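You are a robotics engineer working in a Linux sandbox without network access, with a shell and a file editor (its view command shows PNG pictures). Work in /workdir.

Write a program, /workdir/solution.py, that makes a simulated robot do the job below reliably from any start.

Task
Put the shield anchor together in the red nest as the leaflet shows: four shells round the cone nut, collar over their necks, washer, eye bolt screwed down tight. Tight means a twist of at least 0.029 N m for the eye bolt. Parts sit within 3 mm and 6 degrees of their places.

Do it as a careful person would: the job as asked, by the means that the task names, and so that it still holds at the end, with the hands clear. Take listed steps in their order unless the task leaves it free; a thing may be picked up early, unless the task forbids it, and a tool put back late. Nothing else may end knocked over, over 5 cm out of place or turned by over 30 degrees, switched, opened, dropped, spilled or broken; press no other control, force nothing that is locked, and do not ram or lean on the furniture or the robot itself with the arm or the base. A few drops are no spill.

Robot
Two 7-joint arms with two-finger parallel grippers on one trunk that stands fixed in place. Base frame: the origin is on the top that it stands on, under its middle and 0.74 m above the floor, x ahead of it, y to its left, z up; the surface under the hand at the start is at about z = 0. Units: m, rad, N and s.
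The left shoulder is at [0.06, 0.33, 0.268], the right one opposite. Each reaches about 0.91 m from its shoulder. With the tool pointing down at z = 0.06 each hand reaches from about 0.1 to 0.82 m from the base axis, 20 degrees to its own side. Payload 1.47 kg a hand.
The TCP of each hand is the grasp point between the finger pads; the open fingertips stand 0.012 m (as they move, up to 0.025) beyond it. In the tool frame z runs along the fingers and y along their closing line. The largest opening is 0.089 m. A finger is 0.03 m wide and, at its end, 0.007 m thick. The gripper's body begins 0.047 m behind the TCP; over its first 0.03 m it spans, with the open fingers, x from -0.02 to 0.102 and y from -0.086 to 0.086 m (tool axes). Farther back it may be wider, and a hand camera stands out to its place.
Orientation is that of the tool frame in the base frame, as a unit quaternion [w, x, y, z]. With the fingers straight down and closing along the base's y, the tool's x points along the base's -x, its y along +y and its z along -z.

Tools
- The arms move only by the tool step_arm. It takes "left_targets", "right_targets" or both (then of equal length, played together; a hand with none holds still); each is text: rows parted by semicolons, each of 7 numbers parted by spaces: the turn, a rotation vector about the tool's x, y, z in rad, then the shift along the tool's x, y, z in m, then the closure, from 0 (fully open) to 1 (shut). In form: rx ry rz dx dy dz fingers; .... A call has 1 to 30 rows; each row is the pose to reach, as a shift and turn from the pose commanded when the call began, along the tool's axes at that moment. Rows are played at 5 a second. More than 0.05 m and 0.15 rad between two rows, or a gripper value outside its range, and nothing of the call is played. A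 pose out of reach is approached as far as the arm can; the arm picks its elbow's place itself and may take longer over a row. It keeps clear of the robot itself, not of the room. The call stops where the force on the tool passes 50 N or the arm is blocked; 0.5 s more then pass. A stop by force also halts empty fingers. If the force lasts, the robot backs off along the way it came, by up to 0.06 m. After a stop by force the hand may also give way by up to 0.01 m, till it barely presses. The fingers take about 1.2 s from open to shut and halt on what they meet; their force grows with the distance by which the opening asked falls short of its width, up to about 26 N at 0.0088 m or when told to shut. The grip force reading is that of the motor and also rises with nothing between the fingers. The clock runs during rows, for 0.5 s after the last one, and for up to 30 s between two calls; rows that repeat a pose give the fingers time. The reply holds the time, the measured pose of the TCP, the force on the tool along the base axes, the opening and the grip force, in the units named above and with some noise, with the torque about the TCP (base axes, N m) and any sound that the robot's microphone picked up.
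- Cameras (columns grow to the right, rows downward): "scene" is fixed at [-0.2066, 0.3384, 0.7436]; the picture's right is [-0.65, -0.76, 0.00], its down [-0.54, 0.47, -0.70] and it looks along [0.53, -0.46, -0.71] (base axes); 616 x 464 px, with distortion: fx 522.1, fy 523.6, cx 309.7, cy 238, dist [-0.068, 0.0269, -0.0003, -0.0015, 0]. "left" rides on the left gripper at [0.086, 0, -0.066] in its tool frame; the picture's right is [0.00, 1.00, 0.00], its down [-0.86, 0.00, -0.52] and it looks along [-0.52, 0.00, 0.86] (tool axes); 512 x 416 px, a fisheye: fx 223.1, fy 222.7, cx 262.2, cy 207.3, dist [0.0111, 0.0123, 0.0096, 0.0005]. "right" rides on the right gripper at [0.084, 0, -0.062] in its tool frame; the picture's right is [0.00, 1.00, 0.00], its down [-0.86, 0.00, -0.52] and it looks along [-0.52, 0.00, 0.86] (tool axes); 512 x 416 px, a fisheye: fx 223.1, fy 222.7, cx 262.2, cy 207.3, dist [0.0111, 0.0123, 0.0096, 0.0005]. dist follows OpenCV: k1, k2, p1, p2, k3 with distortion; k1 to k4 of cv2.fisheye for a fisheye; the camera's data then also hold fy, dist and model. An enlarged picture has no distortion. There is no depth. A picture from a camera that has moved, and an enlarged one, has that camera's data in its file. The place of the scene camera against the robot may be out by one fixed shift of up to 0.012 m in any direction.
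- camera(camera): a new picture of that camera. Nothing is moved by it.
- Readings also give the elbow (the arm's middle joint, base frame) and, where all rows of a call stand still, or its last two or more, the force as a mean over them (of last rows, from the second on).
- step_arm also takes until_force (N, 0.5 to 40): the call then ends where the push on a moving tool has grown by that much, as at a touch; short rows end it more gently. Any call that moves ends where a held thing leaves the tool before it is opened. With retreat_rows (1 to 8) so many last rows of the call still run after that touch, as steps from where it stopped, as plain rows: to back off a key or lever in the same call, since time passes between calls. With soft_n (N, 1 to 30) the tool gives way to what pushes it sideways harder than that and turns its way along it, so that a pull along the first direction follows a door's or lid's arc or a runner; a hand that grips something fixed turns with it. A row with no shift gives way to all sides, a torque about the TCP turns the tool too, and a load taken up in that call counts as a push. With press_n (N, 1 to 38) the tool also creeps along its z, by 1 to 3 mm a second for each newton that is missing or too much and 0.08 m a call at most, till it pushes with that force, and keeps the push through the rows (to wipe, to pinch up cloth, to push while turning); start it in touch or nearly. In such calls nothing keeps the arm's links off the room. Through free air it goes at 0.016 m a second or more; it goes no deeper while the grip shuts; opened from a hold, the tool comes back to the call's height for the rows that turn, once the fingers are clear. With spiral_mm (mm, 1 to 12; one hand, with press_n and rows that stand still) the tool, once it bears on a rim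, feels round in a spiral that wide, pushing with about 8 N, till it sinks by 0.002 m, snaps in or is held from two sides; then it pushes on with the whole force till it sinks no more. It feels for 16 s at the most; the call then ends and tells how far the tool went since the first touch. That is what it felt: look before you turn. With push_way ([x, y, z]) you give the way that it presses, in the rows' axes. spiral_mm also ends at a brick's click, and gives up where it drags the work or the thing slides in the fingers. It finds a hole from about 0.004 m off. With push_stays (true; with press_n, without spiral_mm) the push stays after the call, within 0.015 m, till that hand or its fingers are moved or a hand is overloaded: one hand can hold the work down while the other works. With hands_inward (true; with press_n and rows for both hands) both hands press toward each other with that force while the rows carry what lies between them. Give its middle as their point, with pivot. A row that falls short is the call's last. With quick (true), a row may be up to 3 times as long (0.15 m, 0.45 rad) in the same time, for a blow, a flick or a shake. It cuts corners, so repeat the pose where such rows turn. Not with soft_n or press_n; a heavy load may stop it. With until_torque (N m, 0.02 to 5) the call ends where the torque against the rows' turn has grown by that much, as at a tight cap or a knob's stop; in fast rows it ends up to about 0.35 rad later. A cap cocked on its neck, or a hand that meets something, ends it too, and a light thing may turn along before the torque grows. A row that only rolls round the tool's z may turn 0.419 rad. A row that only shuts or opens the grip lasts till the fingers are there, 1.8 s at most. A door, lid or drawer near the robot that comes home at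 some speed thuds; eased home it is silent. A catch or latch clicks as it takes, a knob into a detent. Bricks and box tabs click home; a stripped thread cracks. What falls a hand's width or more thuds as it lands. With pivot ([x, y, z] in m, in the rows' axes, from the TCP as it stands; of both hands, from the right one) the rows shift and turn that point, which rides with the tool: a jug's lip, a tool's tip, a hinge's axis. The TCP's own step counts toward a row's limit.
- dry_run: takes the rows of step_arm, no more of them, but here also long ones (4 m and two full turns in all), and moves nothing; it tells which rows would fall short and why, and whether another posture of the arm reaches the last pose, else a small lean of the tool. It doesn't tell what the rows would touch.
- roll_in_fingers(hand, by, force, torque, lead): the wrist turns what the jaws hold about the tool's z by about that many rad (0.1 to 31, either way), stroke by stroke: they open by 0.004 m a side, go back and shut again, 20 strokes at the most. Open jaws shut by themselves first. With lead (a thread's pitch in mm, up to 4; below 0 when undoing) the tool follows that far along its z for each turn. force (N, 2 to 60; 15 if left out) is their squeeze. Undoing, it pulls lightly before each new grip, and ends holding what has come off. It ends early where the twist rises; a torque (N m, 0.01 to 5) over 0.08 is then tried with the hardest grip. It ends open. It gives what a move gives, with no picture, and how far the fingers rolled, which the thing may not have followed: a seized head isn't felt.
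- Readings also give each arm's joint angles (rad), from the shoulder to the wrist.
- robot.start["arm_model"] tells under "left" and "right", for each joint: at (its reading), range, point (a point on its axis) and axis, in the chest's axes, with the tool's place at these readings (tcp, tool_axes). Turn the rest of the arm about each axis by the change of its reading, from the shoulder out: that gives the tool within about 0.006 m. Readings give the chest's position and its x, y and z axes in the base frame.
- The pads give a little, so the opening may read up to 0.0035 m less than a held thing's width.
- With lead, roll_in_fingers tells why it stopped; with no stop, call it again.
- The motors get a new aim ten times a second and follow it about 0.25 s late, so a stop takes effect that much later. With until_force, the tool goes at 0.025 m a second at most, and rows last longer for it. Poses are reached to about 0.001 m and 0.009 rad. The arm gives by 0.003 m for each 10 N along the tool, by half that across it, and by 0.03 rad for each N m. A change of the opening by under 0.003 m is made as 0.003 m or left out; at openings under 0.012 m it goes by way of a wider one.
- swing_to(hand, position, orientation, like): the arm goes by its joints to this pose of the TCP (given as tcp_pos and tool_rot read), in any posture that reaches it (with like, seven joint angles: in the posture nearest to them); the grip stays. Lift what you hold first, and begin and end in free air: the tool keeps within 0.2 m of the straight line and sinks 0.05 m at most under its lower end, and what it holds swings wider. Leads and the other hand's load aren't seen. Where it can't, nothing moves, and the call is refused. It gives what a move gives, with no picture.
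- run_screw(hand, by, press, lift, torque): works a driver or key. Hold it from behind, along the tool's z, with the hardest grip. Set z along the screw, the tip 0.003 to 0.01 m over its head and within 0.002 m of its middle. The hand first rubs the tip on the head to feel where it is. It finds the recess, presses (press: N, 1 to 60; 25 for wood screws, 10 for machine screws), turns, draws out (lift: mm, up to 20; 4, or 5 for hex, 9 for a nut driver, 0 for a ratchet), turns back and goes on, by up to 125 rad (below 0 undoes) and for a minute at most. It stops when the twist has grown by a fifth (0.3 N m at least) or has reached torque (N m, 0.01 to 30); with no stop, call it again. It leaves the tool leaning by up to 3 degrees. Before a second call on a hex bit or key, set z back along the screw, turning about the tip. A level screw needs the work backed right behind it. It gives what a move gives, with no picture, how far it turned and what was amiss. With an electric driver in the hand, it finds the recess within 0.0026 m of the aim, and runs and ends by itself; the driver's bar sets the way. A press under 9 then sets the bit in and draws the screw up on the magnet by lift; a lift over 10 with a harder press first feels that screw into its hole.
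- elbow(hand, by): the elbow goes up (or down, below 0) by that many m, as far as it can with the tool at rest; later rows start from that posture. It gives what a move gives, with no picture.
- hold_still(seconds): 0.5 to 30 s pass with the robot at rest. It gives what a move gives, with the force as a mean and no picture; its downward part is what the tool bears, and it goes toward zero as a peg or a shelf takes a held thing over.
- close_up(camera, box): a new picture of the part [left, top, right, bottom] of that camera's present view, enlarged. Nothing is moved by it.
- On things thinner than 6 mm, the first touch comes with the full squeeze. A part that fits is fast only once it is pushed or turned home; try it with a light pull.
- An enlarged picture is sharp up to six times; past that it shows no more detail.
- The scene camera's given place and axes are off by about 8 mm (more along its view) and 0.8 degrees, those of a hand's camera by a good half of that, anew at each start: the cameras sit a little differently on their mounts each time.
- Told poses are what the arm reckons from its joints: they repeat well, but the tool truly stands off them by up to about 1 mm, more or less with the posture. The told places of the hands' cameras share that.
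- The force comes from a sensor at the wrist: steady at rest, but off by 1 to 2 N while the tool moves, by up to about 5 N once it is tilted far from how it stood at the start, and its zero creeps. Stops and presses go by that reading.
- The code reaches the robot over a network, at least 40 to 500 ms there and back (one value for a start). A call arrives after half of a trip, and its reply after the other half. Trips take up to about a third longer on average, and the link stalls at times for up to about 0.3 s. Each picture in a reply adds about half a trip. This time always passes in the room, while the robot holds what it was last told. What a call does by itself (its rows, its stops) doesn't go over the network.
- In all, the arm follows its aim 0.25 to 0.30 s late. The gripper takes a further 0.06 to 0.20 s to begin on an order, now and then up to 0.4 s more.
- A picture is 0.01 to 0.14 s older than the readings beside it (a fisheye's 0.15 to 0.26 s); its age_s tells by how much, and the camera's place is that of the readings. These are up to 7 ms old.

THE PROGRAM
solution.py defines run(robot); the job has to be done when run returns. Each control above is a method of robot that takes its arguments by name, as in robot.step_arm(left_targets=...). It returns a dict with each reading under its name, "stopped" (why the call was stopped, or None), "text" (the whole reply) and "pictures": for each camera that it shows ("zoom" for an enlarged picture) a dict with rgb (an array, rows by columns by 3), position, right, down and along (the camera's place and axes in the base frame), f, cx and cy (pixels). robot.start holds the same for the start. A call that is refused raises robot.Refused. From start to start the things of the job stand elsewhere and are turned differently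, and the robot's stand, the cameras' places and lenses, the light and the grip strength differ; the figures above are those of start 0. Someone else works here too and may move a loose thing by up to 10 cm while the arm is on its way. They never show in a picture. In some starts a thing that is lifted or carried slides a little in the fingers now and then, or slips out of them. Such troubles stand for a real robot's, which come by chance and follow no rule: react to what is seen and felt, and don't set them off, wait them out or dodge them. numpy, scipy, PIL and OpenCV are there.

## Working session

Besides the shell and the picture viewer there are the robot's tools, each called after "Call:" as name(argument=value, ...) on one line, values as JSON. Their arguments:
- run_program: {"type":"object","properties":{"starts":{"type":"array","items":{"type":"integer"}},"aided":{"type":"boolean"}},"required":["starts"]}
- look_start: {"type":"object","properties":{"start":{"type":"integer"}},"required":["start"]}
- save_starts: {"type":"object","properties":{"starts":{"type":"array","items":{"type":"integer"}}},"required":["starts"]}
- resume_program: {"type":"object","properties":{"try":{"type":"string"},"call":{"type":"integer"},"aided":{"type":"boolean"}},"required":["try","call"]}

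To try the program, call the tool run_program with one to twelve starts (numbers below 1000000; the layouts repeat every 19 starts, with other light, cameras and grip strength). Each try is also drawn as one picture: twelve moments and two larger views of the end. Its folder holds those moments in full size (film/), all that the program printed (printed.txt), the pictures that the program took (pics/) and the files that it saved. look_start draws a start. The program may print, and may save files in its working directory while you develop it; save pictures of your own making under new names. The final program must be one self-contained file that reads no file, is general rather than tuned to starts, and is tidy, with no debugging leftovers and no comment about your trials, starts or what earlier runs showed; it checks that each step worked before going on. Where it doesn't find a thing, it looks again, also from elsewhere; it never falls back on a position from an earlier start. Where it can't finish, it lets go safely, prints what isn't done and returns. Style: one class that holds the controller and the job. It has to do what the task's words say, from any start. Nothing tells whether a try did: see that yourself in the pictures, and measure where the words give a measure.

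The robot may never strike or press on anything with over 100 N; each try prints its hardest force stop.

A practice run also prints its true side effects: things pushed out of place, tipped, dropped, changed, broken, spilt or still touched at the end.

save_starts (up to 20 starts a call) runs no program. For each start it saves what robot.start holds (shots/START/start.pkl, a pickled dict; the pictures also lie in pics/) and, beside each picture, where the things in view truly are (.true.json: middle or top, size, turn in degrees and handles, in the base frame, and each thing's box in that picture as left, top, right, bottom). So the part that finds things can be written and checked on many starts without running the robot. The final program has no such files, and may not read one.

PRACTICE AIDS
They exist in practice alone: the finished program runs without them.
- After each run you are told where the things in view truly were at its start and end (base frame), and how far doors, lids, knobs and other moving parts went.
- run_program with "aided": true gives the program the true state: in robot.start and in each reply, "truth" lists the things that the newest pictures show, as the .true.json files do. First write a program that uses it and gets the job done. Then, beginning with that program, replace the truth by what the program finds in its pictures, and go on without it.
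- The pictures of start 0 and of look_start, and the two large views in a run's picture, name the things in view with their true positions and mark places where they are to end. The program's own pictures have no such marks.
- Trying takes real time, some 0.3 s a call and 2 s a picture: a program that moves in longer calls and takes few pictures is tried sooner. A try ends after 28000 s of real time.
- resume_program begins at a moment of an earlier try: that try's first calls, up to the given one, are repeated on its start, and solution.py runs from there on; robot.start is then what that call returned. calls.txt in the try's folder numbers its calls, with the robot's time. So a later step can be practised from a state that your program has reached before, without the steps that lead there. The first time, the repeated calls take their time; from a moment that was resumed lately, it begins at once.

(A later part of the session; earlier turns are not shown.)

```bash
cd /workdir && cat src/p1_geometry.py src/p2_models.py
```

```text
"""Puts a shield anchor together: cone nut, four shells, collar, washer and eye bolt.

Lengths are in mm and angles in rad; a pose is a 4 x 4 matrix in the base frame. Every
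thing has a small model, whose edges are fitted to the pictures of the hand cameras and
whose solid keeps the hands clear of it.
"""
from functools import lru_cache
from itertools import accumulate
from types import SimpleNamespace as Record

import cv2
import numpy as np
from scipy.spatial.transform import Rotation

PI = np.pi
norm = np.linalg.norm
inverse = np.linalg.inv


# ------------------------------------------------------------------------------- poses

def frame(origin=(0, 0, 0), turn=(0, 0, 0)):
    """The pose, or stack of poses, with this origin and rotation vector."""
    origin, turn = np.broadcast_arrays(np.asarray(origin, float), np.asarray(turn, float))
    pose = np.zeros(origin.shape[:-1] + (4, 4))
    rotation = Rotation.from_rotvec(turn.reshape(-1, 3).copy()).as_matrix()
    pose[..., :3, :3] = rotation.reshape(origin.shape + (3,))
    pose[..., :3, 3] = origin
    pose[..., 3, 3] = 1
    return pose


def carry(pose, points):
    """Points given in a pose's own axes, in the axes that the pose is given in."""
    origin = pose[..., None, :3, 3] if pose.ndim > 2 else pose[:3, 3]
    return np.asarray(points, float) @ np.swapaxes(pose[..., :3, :3], -1, -2) + origin


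def turn_of(pose):
    return Rotation.from_matrix(pose[..., :3, :3]).as_rotvec()


def heading_of(vector):
    return np.arctan2(vector[1], vector[0])


def wrap(angle, period=2 * PI):
    return (angle + period / 2) % period - period / 2


def unit(vectors):
    return vectors / np.maximum(norm(vectors, axis=-1, keepdims=True), 1e-9)


def raised(pose, height):
    return frame((0, 0, height)) @ pose


def downward(origin, heading):
    """A tool pose with the fingers down and the camera towards the heading."""
    return frame(origin, (0, 0, heading)) @ frame(turn=(PI, 0, 0))


def grid(*axes):
    return np.stack(np.meshgrid(*axes, indexing='ij'), -1).reshape(-1, len(axes))


# ------------------------------------------------------------------------------ shapes
# A shape has edges and a distance function. An edge point is a row of place, direction
# and radius; with a radius it stands for the outline of a rod round that place.

def solid(edges, distance):
    place, radius = edges[:, :3], abs(edges[:, 6:])
    outward = unit(np.cross(edges[:, 3:6], np.random.default_rng(0).normal(size=place.shape)))
    return Record(edges=edges, distance=distance, surface=place + radius * outward,
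                  low=(place - radius).min(0) - 1, high=(place + radius).max(0) + 1)


def line(start, end, step, radii=(0, 0)):
    start, end = np.array([*start, radii[0]], float), np.array([*end, radii[1]], float)
    count = max(1, round(norm((end - start)[:3]) / step))
    points = start + (end - start) * ((np.arange(count) + 0.5) / count)[:, None]
    return np.c_[points[:, :3], np.tile(unit((end - start)[:3]), (count, 1)), points[:, 3]]


def arc(radius, height, step, half=PI, thickness=0):
    count = max(6, round(2 * half * radius / step))
    angle = half * (2 * (np.arange(count) + 0.5) / count - 1)
    x, y, zero = np.cos(angle), np.sin(angle), np.zeros(count)
    return np.c_[radius * x, radius * y, zero + height, -y, x, zero, zero + thickness]


def block(low, high, step=5.0):
    low, high = np.array(low, float), np.array(high, float)
    corners = grid(*zip(low, high))
    edges = [line(a, b, step) for a in corners for b in corners
             if np.sum(a != b) == 1 and np.all(a <= b)]

    def distance(points):
        out = np.maximum(low - points, points - high)
        return norm(np.maximum(out, 0), axis=-1) + np.minimum(out.max(-1), 0)
    return solid(np.vstack(edges), distance)


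def lathe(profile, step=2.5, gap=None):
    """A closed (radius, height) outline turned round z; with a gap, a quarter of that."""
    profile = np.array(profile, float)
    sides = list(zip(profile, np.roll(profile, -1, 0)))

    def half(radius):
        return PI if gap is None else PI / 4 - np.arcsin(gap / radius)

    def corner(radius, height, sign):
        return radius * np.cos(half(radius)), sign * radius * np.sin(half(radius)), height

    edges = [arc(radius, height, step, half(radius)) for radius, height in profile if radius]
    for (r0, z0), (r1, z1) in sides:
        for sign in (1, -1):
            if gap is not None:
                edges.append(line(corner(r0, z0, sign), corner(r1, z1, sign), step))
            elif z1 - z0 > 3 * abs(r1 - r0) and r0:
                edges.append(line((0, 0, z0), (0, 0, z1), step, (sign * r0, sign * r1)))

    def distance(points):
        x, y, z = np.moveaxis(points, -1, 0)
        r, nearest, inside = np.hypot(x, y), np.inf, False
        for (r0, z0), (r1, z1) in sides:
            if r0 or r1:
                dr, dz, pr, pz = r1 - r0, z1 - z0, r - r0, z - z0
                part = np.clip((pr * dr + pz * dz) / (dr * dr + dz * dz), 0, 1)
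                nearest = np.minimum(nearest, (pr - part * dr) ** 2 + (pz - part * dz) ** 2)
                inside = inside ^ (((z0 > z) != (z1 > z)) & ((pr * dz - pz * dr) * dz < 0))
        result = np.where(inside, -1, 1) * np.sqrt(nearest)
        return result if gap is None else np.maximum(result, (abs(y) - x) / 2 ** 0.5 + gap)
    return solid(np.vstack(edges), distance)


def post(radius, low, high, step=2.5):
    return lathe([(0, low), (radius, low), (radius, high), (0, high)], step)


def ring(radius, thickness, step=4.0):
    def distance(points):
        x, y, z = np.moveaxis(points, -1, 0)
        return np.hypot(np.hypot(x, y) - radius, z) - thickness
    edges = [arc(radius, 0, step, thickness=sign * thickness) for sign in (1, -1)]
    return solid(np.vstack(edges), distance)


def moved(shape, origin=(0, 0, 0), turn=(0, 0, 0)):
    pose = frame(origin, turn)
    back, edges = inverse(pose), shape.edges
    return solid(np.c_[carry(pose, edges[:, :3]), edges[:, 3:6] @ pose[:3, :3].T, edges[:, 6]],
                 lambda points: shape.distance(carry(back, points)))


def joined(*shapes):
    return solid(np.vstack([shape.edges for shape in shapes]),
                 lambda points: np.min([shape.distance(points) for shape in shapes], 0))


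def drilled(shape, hole):
    return solid(np.vstack([shape.edges, hole.edges[shape.distance(hole.edges[:, :3]) < 0.1]]),
                 lambda points: np.maximum(shape.distance(points), -hole.distance(points)))


def distance_to(things, points, limit):
    """How far each point lies from the nearest of the things, up to the limit."""
    nearest = np.full(np.shape(points)[:-1], float(limit))
    low, high = (bound(points, tuple(range(points.ndim - 1)), initial=start)
                 for bound, start in ((np.min, 1e6), (np.max, -1e6)))
    for item in things:
        shape = item.shape
        corners = carry(item.pose, grid(*zip(shape.low, shape.high)))
        if np.all(corners.min(0) < high + limit) and np.all(corners.max(0) > low - limit):
            local = carry(inverse(item.pose), points)
            near = np.all((local > shape.low - limit) & (local < shape.high + limit), -1)
            nearest[near] = np.minimum(nearest[near], shape.distance(local[near]))
    return nearest


# ------------------------------------------------------------------------------ models

OPEN = 88.8                       # the widest opening of the fingers
WIDE = 75.0                       # an opening at which the fingers clear the eye all round
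PITCH = 2.0                       # of the eye bolt's thread
STROKE = (1.9, -1.7)              # the tool's twists between which it turns the eye
TIGHT = 0.029                     # the least twist of the eye bolt, in N m
WIND_UP = 0.26                    # how far past whole turns from where it was put in the eye bolt comes tight
ELBOW_ROOM = 480.0                # how far out to its side an elbow may go with no fear of a wall
HOME = (-0.57, -0.87, 0.14, 2.48, 0.11, 1.52, 1.08)   # the joint angles of a parked arm, its elbow tucked in
LYING = (0, PI / 2, 0)            # the turn that lays a part's own z along x
FLIPPED = (PI, 0, 0)
SPINS = np.arange(-PI, PI, PI / 12)
LEANS = (0, -0.32, 0.32, -0.6, 0.6)


def fingertip(width):
    """How far the fingertips stand beyond the TCP at this opening."""
    return np.sqrt(55 ** 2 - ((width - 17) / 2) ** 2) - 31


def finger_outline():
    """Those edges of the open fingers that the hand's own camera sees well."""
    ends = [((16.7, 2.5, 0), (16.7, 6.4, 0), 1), ((16.7, 6.94, -2), (16.7, 6.94, -35), 2.5),
            ((16.7, 2.5, -37.3), (16.7, 6.4, -37.3), 1.3), ((15.5, 0, -5), (15.5, 0, -33), 3.5),
            ((-13.7, 0, -4), (-13.7, 0, -33), 2.5), ((11, 0, 1.18), (-11, 0, 1.18), 2.2),
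            ((11, 0, -36.1), (-11, 0, -36.1), 2.8)]
    edges = np.vstack([line(*end) for end in ends]) + (0, 44.35, 8.66, 0, 0, 0, 0)
    return solid(np.vstack([edges, edges * (1, -1, 1, 1, -1, 1, 1)]), lambda points: np.ones(len(points)))


@lru_cache(None)
def hand_shape(width):
    """The fingers, their links, the body, the camera and the wrist, in the tool frame."""
    y, z = width / 2, fingertip(width)
    finger = joined(block((-15, y, z - 38), (15, y + 7, z), 4),
                    block((-8, y + 7, z - 38), (8, y + 14, z - 11), 6),
                    block((-13, y, z - 56), (13, y + 22, z - 38), 8),
                    block((-17, 0.6 * y + 5, -47), (17, 0.85 * y + 38, z - 56), 10))
    return joined(finger, moved(finger, turn=(0, 0, PI)),
                  block((-20, -0.6 * y - 59, -80), (20, 0.6 * y + 59, -47), 12),
                  block((-38, -58, -150), (38, 58, -72), 16),
                  block((66, -17, -82), (102, 17, -47), 12),
                  block((38, -9, -130), (92, 9, -82), 16),
                  post(48, -300, -150, 30))


def kind(shape, colour='brass', rests=(), twins=(), headings=(-PI, PI), step=3.0, round=False, **handling):
    """What is known of a sort of thing: its shape, its colour, the ways it may lie, and the
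    turns about its middle after which it looks much the same.

    A part also has its seat, the height at which it ends up in the nest; the heights over
    that at which it enters and is let go; and its grips.
    """
    points = np.random.default_rng(0).uniform(shape.low - 6, shape.high + 6, (40000, 3))
    depth, corners = shape.distance(points), shape.edges[:, :3]
    return Record(shape=shape, colour=colour, rests=rests or [frame()], twins=twins, headings=headings,
                  step=step, round=round, size=norm(np.ptp(corners, axis=0) + 14) / 2,
                  middle=(corners.min(0) + corners.max(0)) / 2, body=points[depth < 0][:48],
                  halo=points[(depth > 4) & (depth < 7)][:48], **handling)


def grip(end, centre, bite, width, spins=SPINS, leans=(0,), shifts=(0,), fuss=1):
    """A way to hold a part: by which end and where, how far the fingertips go past that, and the
    width between them; how it may be turned about the part's axis, leant, and shifted up the
    axis; and how much a lean speaks against it."""
    return Record(end=end, centre=np.array(centre), bite=bite, width=width, fuss=fuss,
                  ways=grid(spins, leans, shifts))


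SHELL_SLOTS = [frame((x - 9.5, y, 14)) for x in (-34, 34) for y in (-32, 32)]
WASHER_PEG = frame((34, -36, 23))

MAST_FOOT = kind(joined(post(47, 0, 55, 8), post(34, 55, 84, 8), block((-125, -26, 84), (70, 26, 105))))
MAST = kind(post(22, 105, 600, 15))
ARM_FOOT = kind(lathe([(0, 0), (64, 0), (64, 12), (50, 12), (50, 180), (85, 200), (85, 320), (0, 320)], 12))
NEST = kind(joined(drilled(block((-22, -22, 8.5), (22, 22, 37), 4),
                           lathe([(0, 12.5), (13.15, 12.5), (13.15, 35), (15.45, 37), (15.45, 40), (0, 40)], 3)),
                   block((-22, -54, 0), (22, 54, 8.5)),
                   *[moved(post(7.5, 8.5, 14, 8), (0, y, 0)) for y in (-38, 38)]),
            'red', headings=(-PI / 2, PI / 2), step=4.0)
SHELL_HOLDER = kind(joined(block((-62, -58, 0), (62, 58, 14), 8),
                           *[block((x - 8.8, y - 15, 14), (x + 8.8, y + 15, 38), 10)
                             for x in (-34, 34) for y in (-32, 32)]),
                    headings=(PI / 2, 3 * PI / 2), step=6.0)
BOLT_HOLDER = kind(joined(block((-66, -66, 0), (66, 66, 14), 8),
                          drilled(block((12, 12, 14), (60, 60, 58), 6), moved(post(8.4, 14, 58.05, 4), (36, 36, 0))),
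                          moved(post(5.3, 14, 28, 6), (34, -36, 0))), step=6.0)
LEAFLET = kind(moved(block((0, -211, 0), (2, 211, 298), 14), (0, 0, 3), (0, 0.52, 0)),
               None, headings=(-0.5, 0.5), step=16.0)

NUT = kind(lathe([(8.5, 0), (13, 0), (13, 5), (10.8, 5), (9.4, 35), (8.5, 35)], 2.0),
           rests=[frame(), frame((0, 0, 35), FLIPPED), frame((-17, 0, 13.5), (0, PI / 2 + 0.12, 0))],
           round=True, seat=12.5, entry=28, release=0,
           grips=[grip('top', (0, 0, 35), 9, 19.4, leans=LEANS), grip('bottom', (0, 0, 0), 9, 26),
                  grip('side', (0, 0, 6), 8, 26, leans=LEANS, shifts=(0, -10, 10))])
SHELL = kind(lathe([(11, 0), (12.8, 0), (12.8, 82), (11.1, 82), (11.1, 90), (9.5, 92),
                    (8.3, 92), (8.3, 33), (9.7, 30)], 2.0, gap=0.55),
             rests=[frame((-46, 0, 12.8), LYING), frame((46, 0, -6.2), (0, -PI / 2, 0))],
             twins=PI * np.eye(3), seat=17.5, entry=25, release=10.5,
             grips=[grip('top', (8.68, 0, 92), 8, 4.8, (PI / 2, -PI / 2), (0, -0.25, 0.25), fuss=14),
                    grip('bottom', (10.5, 0, 0), 8, 4.6, (PI / 2, -PI / 2)),
                    *[grip('side', (9.4, 0, 40), 6, width, spin + np.add.outer((0, PI), (-0.3, -0.15, 0, 0.15, 0.3)).ravel(),
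                           LEANS, (0, -16, -32, 20, 42)) for spin, width in ((0, 17.3), (PI / 2, 6.6))]])
SLEEVE = kind(post(12.8, 38, 99))                                 # the four shells together in the nest
COLLAR = kind(lathe([(11.3, 0), (13.15, 0), (13.15, 11), (12.15, 12), (8.7, 12), (8.7, 10), (11.3, 10)], 2.0),
              rests=[frame(), frame((0, 0, 12), FLIPPED), frame((-6, 0, 13.15), LYING)], twins=[FLIPPED],
              round=True, seat=99.5, entry=13, release=0,
              grips=[grip('top', (0, 0, 12), 9, 26.3, leans=LEANS), grip('bottom', (0, 0, 0), 4, 26.3),
                     grip('side', (0, 0, -11), 8, 26.3, shifts=(0, 8, 17, 26))])
WASHER = kind(lathe([(8.5, 0), (15, 0), (15, 3), (8.5, 3)], 2.0), round=True, seat=111.5, entry=7, release=0,
              grips=[grip('top', (0, 0, 3), 7, 30, leans=LEANS),
                     grip('side', (0, 0, -13), 6, 30, leans=LEANS, shifts=(6, 14, 22))])
BOLT = kind(joined(lathe([(0, -80), (6.8, -80), (7.8, -78.5), (7.8, 0), (17.5, 0), (17.5, 4), (11, 11), (0, 11)], 3),
                   moved(ring(24.3, 6.2), (0, 0, 36.5), (PI / 2, 0, 0))),
            rests=[frame((0, 0, 17.5), LYING) @ frame(turn=(0, 0, PI / 2 + roll)) for roll in (-0.4, 0, 0.4)],
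            seat=115.5, entry=82, release=12,
            grips=[grip('top', (0, 0, 67), 32, 12.4, (0, PI)),
                   grip('side', (0, 0, -21), 9, 15.2, leans=LEANS, shifts=(0, -12, -26, -42))])


def thing(name, sort, pose=None):
    return Record(name=name, kind=sort, shape=sort.shape, pose=pose, match=0.0)


def adopt(item, found):
    item.pose, item.match = found.pose, found.match


def middle(item):
    return carry(item.pose, item.kind.middle)


def top(item):
    return carry(item.pose, item.kind.grips[0].centre)


def loosened(item, shift, tilt, spin=None, lift=None, axes=None):
    """The thing, with the slack for a fit: sideways, up, and about the level and upright axes."""
    item.axes = frame(middle(item)) if axes is None else axes
    item.slack = np.array([shift, shift, shift if lift is None else lift,
                           tilt, tilt, tilt if spin is None else spin])
    return item
```

```bash
cd /workdir && cat src/p3_vision.py
```

```text
# ---------------------------------------------------------------------------- pictures

def camera_pose(picture):
    left, _, right = np.linalg.svd(np.array([picture[key] for key in ('right', 'down', 'along')]).T)
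    pose = frame(1000 * np.array(picture['position']))
    pose[:3, :3] = left @ right
    return pose


def project(lens, camera, points):
    """The pixels at which a camera in this pose shows the points."""
    x, y, z = np.moveaxis(carry(inverse(camera), points), -1, 0)
    side = np.maximum(np.hypot(x, y), 1e-9)
    angle = np.minimum(np.arctan2(side, z), 1.5)
    if lens.get('model') == 'fisheye':
        scale = angle * np.polyval([*lens['dist'][::-1], 1], angle ** 2) / side
    else:
        scale = np.tan(angle) / side
    return np.stack([lens['cx'] + lens['f'] * x * scale,
                     lens['cy'] + lens.get('fy', lens['f']) * y * scale], -1)


def features(rgb):
    """Brightness, redness and yellowness, as logarithms so that the exposure drops out."""
    red, green, blue = np.moveaxis(np.log(cv2.GaussianBlur(rgb.astype(np.float32), (0, 0), 0.8) + 20), -1, 0)
    return np.dstack([(red + green + blue) / 3, 2 * (red - green), 2 * (green - blue)])


def inside(view, pixels, margin=4):
    size = np.array(view.image.shape[1::-1])
    return np.all((pixels > margin) & (pixels < size - 1 - margin), -1)


def outline(edges, eye):
    """The edge points as they show from the eye, which is given in the shape's own axes."""
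    place, along, radius = edges[:, :3], edges[:, 3:6], edges[:, 6:]
    towards = eye[..., None, :] - place
    towards -= along * np.sum(towards * along, -1, keepdims=True)
    lean = np.clip(radius / norm(towards, axis=-1, keepdims=True), -1, 1)
    towards = unit(towards)
    return place + radius * (lean * towards + np.sqrt(1 - lean ** 2) * np.cross(along, towards))


def hidden(things, eye, points):
    """Which of the points the things hide from the eye."""
    steps = np.cumsum(np.minimum(0.4 * 1.2 ** np.arange(48), 6))
    reach = np.minimum(steps, norm(eye - points, axis=1)[:, None] - 55)
    samples = points[:, None] + unit(eye - points)[:, None] * reach[..., None]
    return distance_to(things, samples, 0).min(1) < -0.15


def visible_edges(thing, view, others=()):
    eye = view.camera[:3, 3]
    points = carry(thing.pose, outline(thing.shape.edges, carry(inverse(thing.pose), eye)))
    shown = inside(view, project(view.lens, view.camera, points))
    shown[shown] = ~hidden([thing, *others], eye, points[shown])
    return thing.shape.edges[shown]


def edge_pixels(view, edges, pose):
    """Place, pixel and normal in the picture of each edge point, for a pose or a stack of them."""
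    eye = (inverse(pose) @ view.camera)[..., :3, 3]
    local = outline(edges, eye)
    points = carry(pose, local)
    pixels = project(view.lens, view.camera, points)
    along = unit(project(view.lens, view.camera, carry(pose, local + 0.1 * edges[:, 3:6])) - pixels)
    return points, pixels, along[..., ::-1] * (1, -1)


def nearest_edge(image, pixels, normals, reach):
    """Offset along each normal, in pixels, and weight of the likeliest edge within the reach."""
    offsets = np.arange(-reach - 1, reach + 1.01, 0.5)
    across = pixels[:, None] + normals[:, None] * offsets[:, None]
    along = normals[:, None, ::-1] * (1, -1)
    profile = np.mean([cv2.remap(image, (across + step * along).astype(np.float32), None, cv2.INTER_LINEAR,
                                 borderMode=cv2.BORDER_REPLICATE) for step in (-2, 0, 2)], 0)
    slope = norm(profile[:, 2:] - profile[:, :-2], axis=2)
    before, middle, after, offsets = slope[:, :-2], slope[:, 1:-1], slope[:, 2:], offsets[2:-2]
    merit = ((middle >= before) & (middle >= after)) * np.sqrt(middle) * np.exp(-0.7 * (offsets / reach) ** 2)
    best = np.arange(len(pixels)), merit.argmax(1)
    bend = np.minimum(before[best] - 2 * middle[best] + after[best], -1e-6)
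    offset = offsets[best[1]] + np.clip(0.25 * (before[best] - after[best]) / bend, -0.5, 0.5)
    return offset, np.clip((middle[best] - 0.015) / 0.06, 0, 1) * (merit[best] > 0)


def fit(things, views, reaches, others=()):
    """Moves the things so that their edges fall on those in the views.

    A thing gives way by about its slack, three lengths and three angles in the frame that
    it names as its axes, and each view by about its drift. The reaches say, round by round,
    how far in mm to look for an edge. Each thing is told its match: the share of its
    visible edges that were found. The views are given back as shifted.
    """
    count = 6 * len(things)
    stiffness = np.concatenate([thing.slack for thing in things] + [[view.drift] * 3 for view in views]) ** -2.0
    total = np.zeros(len(stiffness))
    pivots = [thing.axes.copy() for thing in things]
    starts = [thing.pose.copy() for thing in things]
    views = [Record(**{**vars(view), 'camera': view.camera.copy()}) for view in views]
    for thing in things:
        thing.match = thing.seen = 0
    for reach in reaches:
        rows = []
        for j, view in enumerate(views):
            for i, thing in enumerate(things):
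                edges = visible_edges(thing, view, [*things[:i], *things[i + 1:], *others, *view.hands])
                if not len(edges):
                    continue
                points, pixels, normals = edge_pixels(view, edges, thing.pose)
                moves = project(view.lens, view.camera, points + 0.01 * np.eye(3)[:, None]) - pixels
                pull = np.sum(moves * normals, -1).T / 0.01
                scale = np.median(norm(pull, axis=1))
                span = np.clip(round(reach * scale), 2, 40)
                offset, weight = nearest_edge(view.image, pixels, normals, span)
                axes, centre = pivots[i][:3, :3], carry(pivots[i], total[6 * i:6 * i + 3])
                slopes = np.zeros((len(points), len(total)))
                slopes[:, 6 * i:6 * i + 6] = np.c_[pull @ axes, np.cross(points - centre, pull) @ axes]
                slopes[:, count + 3 * j:count + 3 * j + 3] = -pull
                one = np.ones(len(points))
                rows.append((slopes, offset, weight, one * max(0.7, span / 5), one * max(1.0, 0.3 * scale), one * i))
        if not rows:
            break
        slopes, offset, weight, width, tolerance, owner = (np.concatenate(column) for column in zip(*rows))
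        step = np.zeros(len(total))
        for _ in range(10):
            trust = weight / (1 + ((offset - slopes @ step) / width) ** 2) / (2 * width) ** 2
            step = np.linalg.solve(slopes.T @ (slopes * trust[:, None]) + np.diag(stiffness),
                                   slopes.T @ (trust * offset) - stiffness * total)
        total += step
        for j, view in enumerate(views):
            view.camera[:3, 3] += step[count + 3 * j:count + 3 * j + 3]
        found = (abs(offset - slopes @ step) < tolerance) & (weight > 0.15)
        for i, thing in enumerate(things):
            change = frame(total[6 * i:6 * i + 3], total[6 * i + 3:6 * i + 6])
            thing.pose = pivots[i] @ change @ inverse(pivots[i]) @ starts[i]
            thing.seen = np.sum(owner == i)
            thing.match = found[owner == i].sum() / max(thing.seen, 1)
    return views


def edge_field(view, blur):
    """Per pixel, how clear an edge is near, with its direction as twice the angle."""
    blur = 1.5 ** max(0, round(np.log(blur) / np.log(1.5)))
    if blur not in view.fields:
        x, y = (cv2.Sobel(view.image, -1, *order, scale=1 / 8) for order in ((1, 0), (0, 1)))
        field = np.dstack([np.sum(x * x - y * y, 2), np.sum(2 * x * y, 2)])
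        field /= norm(field, axis=2, keepdims=True) + 0.03 ** 2
        field[view.blind] = 0
        view.fields[blur] = (cv2.GaussianBlur(field, (0, 0), blur) * np.hypot(1, blur / 1.5)).astype(np.float16)
    return view.fields[blur]


def look_up(view, image, pixels):
    """The image's values at the pixels, and zero outside the picture."""
    shown = inside(view, pixels, 1)
    column, row = np.moveaxis(np.where(shown[..., None], pixels + 0.5, 0).astype(int), -1, 0)
    values = image[row, column]
    values[~shown] = 0
    return values


def edge_score(poses, views, edges, blur):
    """For each pose, how well the edges given per view lie on edges there, to within the blur in mm."""
    if len(poses) > 400:
        return np.concatenate([edge_score(half, views, edges, blur) for half in np.array_split(poses, 2)])
    score = np.zeros(len(poses))
    for view, some in zip(views, edges):
        if len(some):
            points, pixels, normals = edge_pixels(view, some[::len(some) // 120 + 1], poses)
            scale = view.lens['f'] / norm(points[0].mean(0) - view.camera[:3, 3])
            field = look_up(view, edge_field(view, blur * scale), pixels)
            x, y = np.moveaxis(normals, -1, 0)
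            score += np.mean(field[..., 0] * (x * x - y * y) + field[..., 1] * 2 * x * y, 1)
    return score


def align(item, views, others=()):
    """Brings a thing near its edges from as far off as its slack, by trying ever closer poses."""
    random = np.random.default_rng(0)
    edges = [visible_edges(item, view, [*others, *view.hands]) for view in views]
    blur = max(item.slack[:3].max(), item.slack[3:5].max() * item.kind.size / 2)
    twists = np.zeros((1, 6))
    for share in (1, 0.5, 0.25, 0.12):
        twists = np.vstack([twists, random.choice(twists, 300) + random.normal(0, share * item.slack, (300, 6))])
        poses = item.axes @ frame(twists[:, :3], twists[:, 3:]) @ inverse(item.axes) @ item.pose
        score = edge_score(poses, views, edges, 0.3 * share * blur)
        order = np.argsort(0.004 * np.sum((twists / item.slack) ** 2, 1) - score / len(views))
        twists = twists[order[:12]]
    item.pose = poses[order[0]]


def prove(item, views, others):
    """Lowers a match that rests on the grain of the pictures: true edges also run the model's way."""
    edges = [visible_edges(item, view, [*others, *view.hands]) for view in views]
    scores = [edge_score(item.pose[None], [view], [some], 0.15)[0] * len(some) for view, some in zip(views, edges)]
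    item.match = min(item.match, 0.1 + sum(scores) / max(sum(map(len, edges)), 1))


def try_twins(item, turns, views, others):
    """Turns a thing about its middle, if it fits better so."""
    pose, centre = item.pose, item.kind.middle
    for turn in turns:
        twin = loosened(thing('', item.kind, pose @ frame(centre, turn) @ frame(-centre)), 1.5, 0.1)
        prove(twin, fit([twin], views, (2, 1.5, 1, 0.8), others), others)
        if twin.match > item.match + 0.03:
            adopt(item, twin)


def track(item, beside, views, others):
    """Fits a thing and those beside it; if it does not match, looks for it three times as far round."""
    start, slack, outcomes = item.pose, item.slack, []
    item.match = 0
    for widening in (1, 3) if views else ():
        item.pose, item.slack = start, widening * slack
        align(item, views, [*beside, *others])
        prove(item, fit([item, *beside], views, (2, 1.2, 0.8, 0.5), others), [*beside, *others])
        outcomes.append((item.match, item.pose))
        item.match, item.pose = max(outcomes, key=lambda outcome: outcome[0])
        if item.match > 0.55:
            break


def colour_map(view, colour, others):
    """Per pixel of a wide view: 1 for that colour, -1 for the bare table, 0 for the rest and the others."""
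    pixels = project(view.lens, view.camera, grid(np.arange(50, 400, 10), np.arange(-420, 420, 10), [0]))
    samples = look_up(view, view.image, pixels)
    table = np.median(samples[samples[:, 0] > 0.85 * np.percentile(samples[:, 0], 90)], 0)
    bright, red, yellow = np.moveaxis(view.image - table, -1, 0)
    own = red > 0.6 if colour == 'red' else (red > 0.11) & (red < 0.7)
    bare = (abs(red) < 0.07) & (yellow > -0.15) & (bright > -0.7)
    covered = np.zeros(own.shape, np.uint8)
    covered[round(0.78 * len(covered)):] = 1                      # the gripper's own body
    for item in others:
        pixels = edge_pixels(view, item.shape.edges, item.pose)[1]
        cv2.fillConvexPoly(covered, cv2.convexHull(np.round(pixels).astype(np.int32)), 1)
    return (own * 1.0 - bare) * (cv2.dilate(covered, np.ones((3, 3))) == 0)


def evidence(views, maps, points):
    """From -1 to 1: whether the views agree that something of the maps' colour is at the points."""
    if len(points) > 20000:
        return np.concatenate([evidence(views, maps, half) for half in np.array_split(points, 2)])
    votes = np.array([look_up(view, image, project(view.lens, view.camera, points))
                      for view, image in zip(views, maps)])
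    return np.clip((votes.sum(0) + np.minimum(votes, 0).sum(0)) / np.maximum(abs(votes).sum(0), 2), -1, 1)


def brass_patches(views, others):
    """Places on the table, each as an array of cells, at which some small unknown brass thing lies."""
    maps = [colour_map(view, 'brass', others) for view in views]
    cells = np.stack(np.meshgrid(np.arange(-150, 650, 3.0), np.arange(-500, 520, 3.0), indexing='ij'), -1)
    taken = np.zeros(cells.shape[:2], bool)
    for height in (4, 17):
        points = np.dstack([cells, np.full(taken.shape, height)])
        taken |= (evidence(views, maps, points) > 0.55) & (distance_to(others, points, 4) > 3)
    count, labels = cv2.connectedComponents(cv2.dilate(taken.astype(np.uint8), np.ones((5, 5))))
    return [cells[labels == label] for label in range(1, count) if 6 < taken[labels == label].sum() < 900]


def refine(item, views, others):
    """Fits a thing that is roughly known, first as it lies and then with leave to tilt."""
    step = item.kind.step
    align(loosened(item, step, 0.002, step / item.kind.size, 0.2), views, others)
    fit([loosened(item, step, 0.002, 0.2, 0.2)], views, (step, step / 2, step / 3), others)
    if hasattr(item.kind, 'seat') and item.match > 0.25:
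        tilted = Record(**vars(item))
        align(loosened(tilted, 2, 4 / item.kind.size), views, others)
        fit([loosened(tilted, 2, 0.2)], views, (2, 1.5, 1), others)
        tilted.pose = raised(tilted.pose, -surface([tilted])[:, 2].min())
        fit([loosened(tilted, 2, 0.05, 0.1, 0.1)], views, (1.5, 1), others)
        if tilted.match > item.match + 0.04:
            adopt(item, tilted)
        try_twins(item, item.kind.twins, views, others)
    return item


def guesses(sort, cells, views, others):
    """Ways in which such a thing may lie over the cells, and how well each agrees with the colours seen."""
    if sort.colour is None:
        poses = np.concatenate([frame(np.c_[cells, 0 * cells[:, 0]], (0, 0, heading))
                                for heading in np.arange(*sort.headings, sort.step / sort.size)])
        return poses, np.zeros(len(poses))
    maps = [colour_map(view, sort.colour, others) for view in views]
    poses = [np.zeros((0, 4, 4))]
    for rest in sort.rests:
        core = carry(rest, sort.body)
        core = core[np.argmin(norm(core[:, :2], axis=1) + 0.5 * core[:, 2])]
        points = np.c_[cells, np.full(len(cells), core[2])]
        points = points[evidence(views, maps, points) > 0.2]
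        round_part = sort.round and abs(rest[2, 2]) > 0.9
        headings = [0] if round_part else np.arange(*sort.headings, 1.5 * sort.step / sort.size)
        poses += [frame(points, (0, 0, heading)) @ frame(-core) @ rest for heading in headings]
    poses = np.concatenate(poses)
    for samples, keep in ((4, 10000), (12, 1500)):
        poses = poses[np.argsort(-evidence(views, maps, carry(poses, sort.body[:samples])).mean(1))[:keep]]
    body, halo = carry(poses, sort.body), carry(poses, sort.halo)
    score = np.where(distance_to(others, body, 0) < -1, -1, evidence(views, maps, body)).mean(1)
    score -= 0.5 * ((evidence(views, maps, halo) > 0.5) & (halo[..., 2] > 0)).mean(1)
    keep = np.argsort(-score)[:300]
    return poses[keep], score[keep]


def search(sort, cells, wide, close, others):
    """How such a thing best lies over the cells: guessed in the wide views, proved in the close ones."""
    poses, score = guesses(sort, cells, wide, others)
    found = []
    if len(poses):
        score += 2 * edge_score(poses, close, [sort.shape.edges] * len(close), sort.step / 2) / len(close)
    while len(found) < 4 and score.max(initial=0) > 0.1 and not any(item.match > 0.8 for item in found):
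        best = poses[score.argmax()]
        found.append(refine(thing('', sort, best), close, others))
        found[-1].merit = found[-1].match + 0.3 * score.max()
        probe = sort.body[:, 2:] * (0, 0, 1) if sort.round else sort.body
        score[norm(carry(poses, probe) - carry(best, probe), axis=-1).mean(1) < 3 * sort.step] = 0
    return max(found, key=lambda item: item.merit, default=Record(match=0, merit=0))


def without_edges_of(things, view):
    """The view, blind to the edges of these things."""
    blind = np.zeros(view.image.shape[:2], np.uint8)
    for item in things:
        edges = visible_edges(item, view, [other for other in things if other is not item])
        if len(edges):
            points, pixels, normals = edge_pixels(view, edges, item.pose)
            scale = view.lens['f'] / norm(points.mean(0) - view.camera[:3, 3])
            along = 5 * scale * normals[:, ::-1] * (1, -1)
            strokes = np.round(np.stack([pixels - along, pixels + along], 1)).astype(np.int32)
            cv2.polylines(blind, strokes, False, 1, round(2 * scale + 1))
    return Record(**{**vars(view), 'fields': {}, 'blind': blind > 0})


def search_aloft(sort, fixture, views, others):
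    """How such a part best lies on or against the fixture: random poses, let down onto what is
    there, are bred for the edges that nothing else explains."""
    random, span = np.random.default_rng(0), fixture.kind.size + sort.size / 2
    views = [fit([loosened(Record(**vars(fixture)), 0.01, 1e-4)], [view], (4, 2.5, 1.5))[0] for view in views]
    views = [without_edges_of(others, view) for view in views]
    corner, steps, levels = middle(fixture)[:2] - 180, np.arange(0, 360, 3), np.arange(1, 125, 2)
    filled = [distance_to(others, grid([corner[0] + x], corner[1] + steps, levels), 0) < 0 for x in steps]
    heights = (np.reshape(filled, (len(steps), len(steps), -1)) * (levels + 1)).max(-1)
    skin = random.choice(sort.shape.surface, 60)

    def let_down(poses):
        points = carry(poses, skin)
        cell = np.clip(np.round((points[..., :2] - corner) / 3).astype(int), 0, len(steps) - 1)
        poses[:, 2, 3] += (heights[cell[..., 0], cell[..., 1]] - points[..., 2]).max(1)
        return poses

    count = 24000
    places = middle(fixture) + random.uniform(-span, span, (count, 3))
    tilts = random.normal(0, 0.5, (count, 3)) * (random.random((count, 1)) < 0.7)
    poses = frame(places, random.uniform(-PI, PI, (count, 1)) * (0, 0, 1)) @ frame(turn=tilts) @ random.choice(sort.rests, count)
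    edges = [random.choice(sort.shape.edges, 40)] * len(views)
    for blur, keep in ((3, 300), (2, 150), (1.3, 60), (0.9, 30), (0.6, 30)):
        poses = np.concatenate([let_down(some) for some in np.array_split(poses, 10)])
        parents = poses[np.argsort(-edge_score(poses, views, edges, blur))[:keep]]
        pivots = frame(np.repeat(carry(parents, sort.middle[None])[:, 0], 20, 0))
        change = frame(random.normal(0, blur, (len(pivots), 3)), random.normal(0, blur / sort.size, (len(pivots), 3)))
        poses = np.concatenate([parents, pivots @ change @ inverse(pivots) @ np.repeat(parents, 20, 0)])
    found = loosened(thing('', sort, parents[0]), 2, 3 / sort.size)
    track(found, [], views, others)
    try_twins(found, sort.twins, views, others)
    return found


def seam_direction(sleeve, view):
    """Where the seam that faces the camera lies: a complex number at four times its heading."""
    headings = heading_of(view.camera[:3, 3] - sleeve.pose[:3, 3]) + np.arange(-0.87, 0.87, 0.01)
    strips = grid([12.8], (-1.5, 0, 1.5), np.arange(55, 95, 2))
    points = carry(sleeve.pose @ frame(turn=headings[:, None] * (0, 0, 1)), strips)
    colours = look_up(view, view.image, project(view.lens, view.camera, points))
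    left, centre, right = np.split(colours, 3, axis=1)
    contrast = np.sqrt(np.maximum(np.sum((centre - left) * (centre - right), -1), 0)).mean(1)
    weights = np.maximum(contrast - 0.6 * contrast.max(), 0)
    return np.average(np.exp(4j * headings), weights=weights + 1e-9) * min(1, contrast.max() / 0.08)
```

```bash
cd /workdir && cat src/p4_motion.py; cat dev/hooks_drop.py; cat dev/hooks_plain.py; cat dev/tail.py; cat lg.py
```

```text
# ------------------------------------------------------------------------------ motion

def polar(hand, pose):
    """Reach, azimuth and height of the TCP from the arm's foot, and the tool's twist and tilt there."""
    offset = pose[:2, 3] - hand.foot[:2]
    local = frame(turn=(0, 0, -heading_of(offset))) @ pose
    axis = np.cross((0, 0, -1), local[:3, 2])
    tilt = unit(axis) * np.arctan2(norm(axis), -local[2, 2])
    twist = heading_of((frame(turn=-tilt) @ local)[:, 0])
    return np.array([norm(offset), heading_of(offset), pose[2, 3], twist, *tilt[:2]])


def stretch(hand, pose):
    """How far the wrist is from a comfortable reach; under 1 is easy."""
    return ((polar(hand, backed(pose, 200))[0] - 400) / 260) ** 4


def strain(hand, pose):
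    """How awkward a tool pose is for this arm, by reach, twist and tilt."""
    twist, sideways, inward = polar(hand, pose)[3:]
    return stretch(hand, pose) + (twist / 2.2) ** 6 + sideways ** 2 + (2 if inward > 0 else 1) * inward ** 2


def arm_of(model, chest):
    """The arm's joints and its tool in the base frame, at the joint angles that the model names."""
    tool = frame(1000 * np.add(model['tcp'], chest))
    tool[:3, :3] = np.transpose(model['tool_axes'])
    return Record(angles=np.array(model['at']), points=1000 * np.add(model['point'], chest),
                  axes=np.array(model['axis']), tool=tool)


def forecast(hand, poses):
    """How far out to its side the elbow goes and how nearly straight the wrist gets, as the arm
    follows the poses with the least turn of its joints."""
    arm, angles, elbow, wrist = hand.arm, hand.joints, 0, PI
    for pose in [*poses, poses[-1]]:
        turns = frame(arm.points, arm.axes * (angles - arm.angles)[:, None]) @ frame(-arm.points)
        links = np.array(list(accumulate(turns, np.matmul)))
        points = carry(links, arm.points[:, None])[:, 0]
        axes = np.einsum('nij,nj->ni', links[:, :3, :3], arm.axes)
        forearm = points[4] + axes[4] * np.dot(points[3] - points[4], axes[4])
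        elbow = max(elbow, hand.side * points[3, 1], hand.side * forearm[1])
        tool = links[-1] @ arm.tool
        slopes = np.c_[np.cross(axes, tool[:3, 3] - points), axes].T
        wanted = np.r_[(pose - tool)[:3, 3], turn_of(pose @ inverse(tool))]
        angles = angles + np.clip(np.linalg.lstsq(slopes, wanted, rcond=None)[0], -0.4, 0.4)
        wrist = min(wrist, angles[5])
    return elbow, wrist


def parked(hand):
    return downward((280, 410 * hand.side, 310), hand.side * PI / 2)


def in_rows(path, step):
    """Poses along a path, a function of the share of the way, close enough to be rows of a call."""
    poses = path(np.linspace(0, 1, 21)[:, None])
    moves = inverse(poses[:-1]) @ poses[1:]
    count = int(20 * max(norm(moves[:, :3, 3], axis=1).max() / step, norm(turn_of(moves), axis=1).max() / 0.13)) + 1
    return list(path(np.arange(1, count + 1)[:, None] / count))


def straight(start, goal, step=40):
    move = inverse(start) @ goal
    return in_rows(lambda share: start @ frame(share * move[:3, 3], share * turn_of(move)), step)


def sweep(hand, start, goal):
    """A way round the arm's foot, on which the wrist does not pass its end stop."""
    first, last = polar(hand, start), polar(hand, goal)
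    wrist = hand.side * hand.joints[6]
    first[3] = wrist + wrap(first[3] - wrist)

    def path(share):
        reach, azimuth, height, twist, sideways, inward = (first + share * (last - first)).T
        zero = 0 * reach
        return (frame(hand.foot, np.c_[zero, zero, azimuth]) @ frame(np.c_[reach, zero, height], np.c_[sideways, inward, zero])
                @ frame(turn=np.c_[zero, zero, twist]) @ frame(turn=FLIPPED))
    return in_rows(path, 42)


def helix(start, angle, pitch, step):
    """Poses that roll the tool by the angle, while it follows a thread of that pitch."""
    angles = np.linspace(0, angle, int(abs(angle) / step) + 2)[1:, None]
    return list(start @ frame(angles * (0, 0, pitch / (2 * PI)), angles * (0, 0, 1)))


def backed(pose, distance):
    """The tool pose, drawn back along the fingers."""
    return pose @ frame((0, 0, -distance))


def apart(first, second):
    """How far two poses lie apart, with a turn counted by what it moves 100 mm from the origin."""
    move = inverse(first) @ second
    return norm(move[:3, 3]) + 100 * norm(turn_of(move))


def surface(things):
    return np.vstack([carry(item.pose, item.shape.surface) for item in things])


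def clearance(bodies, poses, obstacles):
    """The least gap, up to 30 mm, between the obstacles and the bodies carried through the poses."""
    poses = np.array(poses)
    return min(distance_to(obstacles, carry(poses, surface(bodies)), 30).min(),
               distance_to(bodies, carry(inverse(poses), surface(obstacles)), 30).min())


def grip_poses(part, hold):
    """Tool poses in the part's frame for that way to hold it, each with the end that it leaves
    the hand with ('any' if no hand could take the top from it) and what speaks against it."""
    facing = {'top': (0, 0, 0), 'side': PI * unit(np.array([1, 0, 1])), 'bottom': FLIPPED}[hold.end]
    for spin, lean, shift in hold.ways:
        room = 40 * max(lean, 0) * (part.kind is BOLT)            # for a finger that leans towards the eye
        site = frame(hold.centre + (0, 0, shift - room), (0, 0, spin)) @ frame(turn=facing)
        tip = downward((0, 0, 7 * abs(np.sin(lean)) - hold.bite), 0) @ frame(turn=(0, lean, 0))
        pose = site @ tip @ frame((8 * np.sign(lean), 0, -fingertip(hold.width)))
        doubt = (hold.fuss + (lean < -0.5)) * lean ** 2 + abs(shift) / 20
        if hold.end == 'side':
            yield pose @ frame(turn=(0, 0, PI)), 'any', doubt + 2.5
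        awkward = hold.end == 'side' and (shift > 0 or abs(lean) > 0.5)
        yield pose, 'any' if awkward else hold.end, doubt + 2.5 * awkward


def shortfall(goal, hold, obstacles):
    """By how much the fingers have to stop short of the goal, to stay off what the part lies on."""
    lifts = np.arange(0, hold.bite, 0.5)
    tips = grid((-15, 0, 15), np.outer((-1, 1), hold.width / 2 + np.array([0, 5, 11])).ravel(), [fingertip(hold.width)])
    points = carry(goal, tips - lifts[:, None, None] * (0, 0, 1))
    gaps = np.minimum(distance_to(obstacles, points, 1), points[..., 2]).min(1)
    return min(lifts[gaps > 0.3], default=hold.bite)
def main(robot):
    a=AnchorFitter(robot)
    def save(s,*k): pickle.dump({t.name:t.pose for t in a.fixtures+a.parts}|{h.name:h.mount for h in a.hands}|{h.name+'told':h.told_mount for h in a.hands}|{h.name+'lens':h.lens for h in a.hands},open('state%d.pkl'%_CALLS[0],'wb'))
    rng=np.random.default_rng(SEED+int(1e4*abs(robot.start['left_tcp_pos'][0])+1e7*abs(robot.start['right_tcp_pos'][1])))
    todo={p.name:rng.uniform(0,1) for p in a.parts if rng.random()<CHANCE.get(p.name,.3)}; log('DROPS',todo)
    def drop(s,part):
        if part.name in todo:
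            h=s.holder(part); s.park(h.other); share=todo.pop(part.name)
            spin=min(s.spins(part),key=lambda q:strain(h,s.seat(part,q)@inverse(h.hold)))
            way=s.route(h,raised(s.entry(part,spin),18)@inverse(h.hold),0)
            d=np.array([norm(p[:2,3]-s.nest.pose[:2,3]) for p in way]); n=int(share*np.argmax(d<d[-1]+45))
            if n: s.play(h,way[:n])
            log('DROPPING',part.name,brief(part)); h.opening=h.width+14
            s.play(h,way[n:n+2]+way[n+1:n+2]); s.set_fingers(h,0)
    wrapm('put_in',None,drop)
    wrapm('persist',None,save); a.run()
SEED=1; CHANCE={'cone nut':.3,'collar':.5,'washer':.8,'eye bolt':.5,'shell 1':.4,'shell 2':.4,'shell 3':.4,'shell 4':.4}
def main(robot):
    a=AnchorFitter(robot)
    def save(s,*k): pickle.dump({t.name:t.pose for t in a.fixtures+a.parts}|{h.name:h.mount for h in a.hands}|{h.name+'told':h.told_mount for h in a.hands}|{h.name+'lens':h.lens for h in a.hands},open('state%d.pkl'%_CALLS[0],'wb'))
    wrapm('persist',None,save); a.run()


# ===== development only =====
import os, sys, time, pickle, traceback
sys.path.insert(0,'/workdir')
np.set_printoptions(precision=1,suppress=True,linewidth=200)
_LOG=[None]; _T=[0]; _N=[0]; _TRUTH={}; _CALLS=[0]
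def log(*a):
    if _LOG[0] is None: _LOG[0]=open('log.txt','w',buffering=1)
    print('%5.0f #%d'%(_T[0],_CALLS[0]),*a,file=_LOG[0])
def deg(T): return np.r_[T[:3,3],np.degrees(turn_of(T))]
def brief(t):
    if t.pose is None: return 'None'
    z=t.pose[:3,2]; return '%s tilt(%.1f %.1f %+d) hd%.0f m%.2f/%d'%(t.pose[:3,3],*np.degrees(np.arcsin(z[:2])),round(z[2]),np.degrees(heading_of(t.pose[:,0] if abs(z[2])>.7 else z)),t.match,getattr(t,'seen',0))
class Proxy:
    def __init__(s,robot): s._r=robot; s.start=robot.start; s.Refused=robot.Refused; s._f=open('replay.pkl','wb'); s._dump('start',{},robot.start)
    def _dump(s,name,kw,r):
        r=dict(r)
        if r.get('pictures'): r['pictures']={k:dict(p,rgb=cv2.imencode('.png',np.ascontiguousarray(p['rgb']))[1]) for k,p in r['pictures'].items()}
        pickle.dump((name,kw,r),s._f); s._f.flush()
    def __getattr__(s,name):
        def call(**kw):
            _CALLS[0]+=1
            try: r=getattr(s._r,name)(**kw)
            except s.Refused as e: log('REFUSED',name,e); raise
            s._dump(name,kw,r); _T[0]=r.get('t',_T[0])
            if name=='dry_run' and 'fall short' in r['text']: log('   dry:',r['text'][:170])
            elif r.get('stopped'): log('   stop:',str(r['stopped'])[:120])
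            for k,v in r.items():
                if 'sound' in k or 'heard' in k: log('   SOUND',k,v)
            return r
        return call
def draw(view,things,others=()):
    im=np.ascontiguousarray((255*(view.lens['rgb'][:,:,::-1]/255.)**.75).astype(np.uint8))
    for i,t in enumerate(things):
        e=visible_edges(t,view,[*[o for o in things if o is not t],*others,*view.hands])
        if len(e):
            for u in edge_pixels(view,e,t.pose)[1]: cv2.circle(im,(int(u[0]*16),int(u[1]*16)),14,[(0,255,0),(255,255,0),(255,0,255)][min(i,1+i%2)],-1,cv2.LINE_AA,4)
    return im
_last=[None]; _fit=fit
def fit(things,views,reaches,others=()):
    r=_fit(things,views,reaches,others); _last[0]=(things,r or views,others); return r
def snap(tag,what=None):
    from mont import montage
    things,views,others=what or _last[0]; _N[0]+=1; os.makedirs('dbg',exist_ok=True)
    if views: montage([draw(v,things,others) for v in views],'dbg/%03d_%s.jpg'%(_N[0],tag.replace(' ','')),min(len(views),4),(512,512))
    return '[%d]'%_N[0]
def wrapm(name,after=None,before=None):
    f=getattr(AnchorFitter,name)
    def g(s,*a,**k):
        if before: before(s,*a,**k)
        try: r=f(s,*a,**k)
        except RuntimeError as e:
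            if not getattr(e,'told',0): log('TROUBLE in',name,':',e,snap('trouble') if name in('locate',) else ''); e.told=1
            raise
        if after: after(s,r,*a,**k)
        return r
    setattr(AnchorFitter,name,g)
_search=search
def search(sort,cells,wide,close,others):
    r=_search(sort,cells,wide,close,others); n=[k for k,v in globals().items() if v is sort][0]
    if r.match>.3 and close is not wide: log('   search',n,brief(r),'M%.2f'%r.merit,snap('s'+n,([r],close,others)) if r.match>.45 else '')
    return r
def _sv(s,r,*a):
    for t in s.fixtures+s.parts: log('  ',t.name,brief(t))
wrapm('survey',_sv,lambda s,w:log('survey for',w.name))
wrapm('calibrate',lambda s,r,h:log('  cal',h.name,'%.2f'%_last[0][0][0].match,deg(inverse(h.told_mount)@h.mount)))
_tr=[None]; _track=track
def track(item,beside,views,others):
    _track(item,beside,views,others); _tr[0]=([item,*beside],_last[0][1] if views else [],others)
_sa=search_aloft
def search_aloft(sort,fixture,views,others):
    r=_sa(sort,fixture,views,others); n=[k for k,v in globals().items() if v is sort][0]
    log('   aloft',n,fixture.name,len(views),brief(r),snap('a'+n,([r],_last[0][1],others)) if r.match>.45 else ''); return r
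wrapm('locate',lambda s,r,h,p,*k:log('  locate',p.name,brief(_tr[0][0][0]),snap('loc'+p.name,_tr[0])))
wrapm('choose',lambda s,r,*a:log('  plan',r.hand.name,'cost %.2f gap %.1f elbow %.0f wrist %.2f open %.0f'%(r.cost,r.gap,r.elbow,r.wrist,r.opening),getattr(r,'end',''),'polar',polar(r.hand,r.poses[-1])*(1,57.3,1,57.3,57.3,57.3)))
def _si(s,r,h,p,axes,slack):
    log('  sight',p.name,brief(p),'nest',brief(s.nest),('slid %s'%deg(inverse(h.hold)@inverse(h.pose)@p.pose) if h.load else ''),snap('sight'+p.name))
    log('      tops',*['%s/%.2f'%(top(t)-s.nest.pose[:3,3],t.match) for t in s.stack() if t is not p])
wrapm('sight',_si)
wrapm('feel',lambda s,r,h,g,*a:r and log('  touched; to go',g[:3,3]-h.pose[:3,3],'tcp z %.1f'%h.pose[2,3]))
wrapm('take',lambda s,r,p,hs:log('  took',p.name,s.holder(p).end,s.holder(p).name,'w%.1f'%s.holder(p).held_width))
wrapm('release',None,lambda s,h,r:log('  release',h.name,brief(h.load) if h.load else '','F',h.force))
wrapm('install',None,lambda s,p:log('INSTALL',p.name))
wrapm('turn_eye',lambda s,r,h,a,*k,**kw:log('  turned %.0f'%np.degrees(a),k,kw,'twist',r,'F',h.force))
wrapm('bolt_gap',lambda s,r,h:log('  GAP %.2f'%r))
wrapm('seam_turn',lambda s,r,h:log('  SEAMS %.1f'%np.degrees(r),snap('seam')))
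wrapm('recover',None,lambda s,p,a:log('RECOVER',p.name,a))
wrapm('put_down',None,lambda s,h:log('PUT DOWN'))
_sd=seam_direction
def seam_direction(s,v):
    z=_sd(s,v); log('      seam %.1f %.2f'%(np.degrees(np.angle(z))/4%90,abs(z))); return z
for _n in ('travel','put_in','hand_over','check_seated','play','screw_down'): wrapm(_n)
exec(open('/workdir/dev/hooks.py').read())
def run(robot):
    t0=time.time()
    try: main(Proxy(robot))
    except Exception: log(traceback.format_exc()); print(traceback.format_exc()[-600:])
    print('t=%.0f real=%.0f cpu=%.0f'%(_T[0],time.time()-t0,time.process_time()))
import sys,re,glob
# lg.py run from_call to_call : condensed log
a,b=int(sys.argv[2]),int(sys.argv[3]); seated=set()
for l in open(glob.glob('/workdir/runs/%s*'%sys.argv[1])[0]+'/log.txt'):
    m=re.match(r'\s*\d+ #(\d+)\s+(.*)',l)
    if not m or not a<=int(m[1])<=b: continue
    s=re.sub(r'\s+',' ',m[2]).replace('[ ','[')
    if re.match(r'tops|leaflet|nest \[|bolt holder|shell holder|search|SOUND|stop: .*as much as|release \w+ F|RECOVER|survey|INSTALL|plan \w+ .* open 89 polar|seam ',s): continue
    if re.match(r'(cone nut|shell \d|collar|washer|eye bolt) \[',s):
        n=re.match(r'[^\[]*',s)[0].strip()
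        if n not in sys.argv[4:]: continue
    if s.startswith('aloft') and float(re.search(r' m(\d\.\d+)',s)[1])<.45: continue
    s=re.sub(r' nest \[.*?/\d+','',s)
    print('#'+m[1],s[:150])
```

```bash
cd /workdir && ls runs | tail -12; for s in 17; do d=$(ls -d runs/026*_$s 2>/dev/null || ls -d runs/026*); echo $d; done
```

```text
025_start7
025_start9
026_start0
026_start13
026_start14
026_start16
026_start17
026_start2
026_start3
026_start5
026_start7
026_start9
runs/026_start0 runs/026_start13 runs/026_start14 runs/026_start16 runs/026_start17 runs/026_start2 runs/026_start3 runs/026_start5 runs/026_start7 runs/026_start9
```

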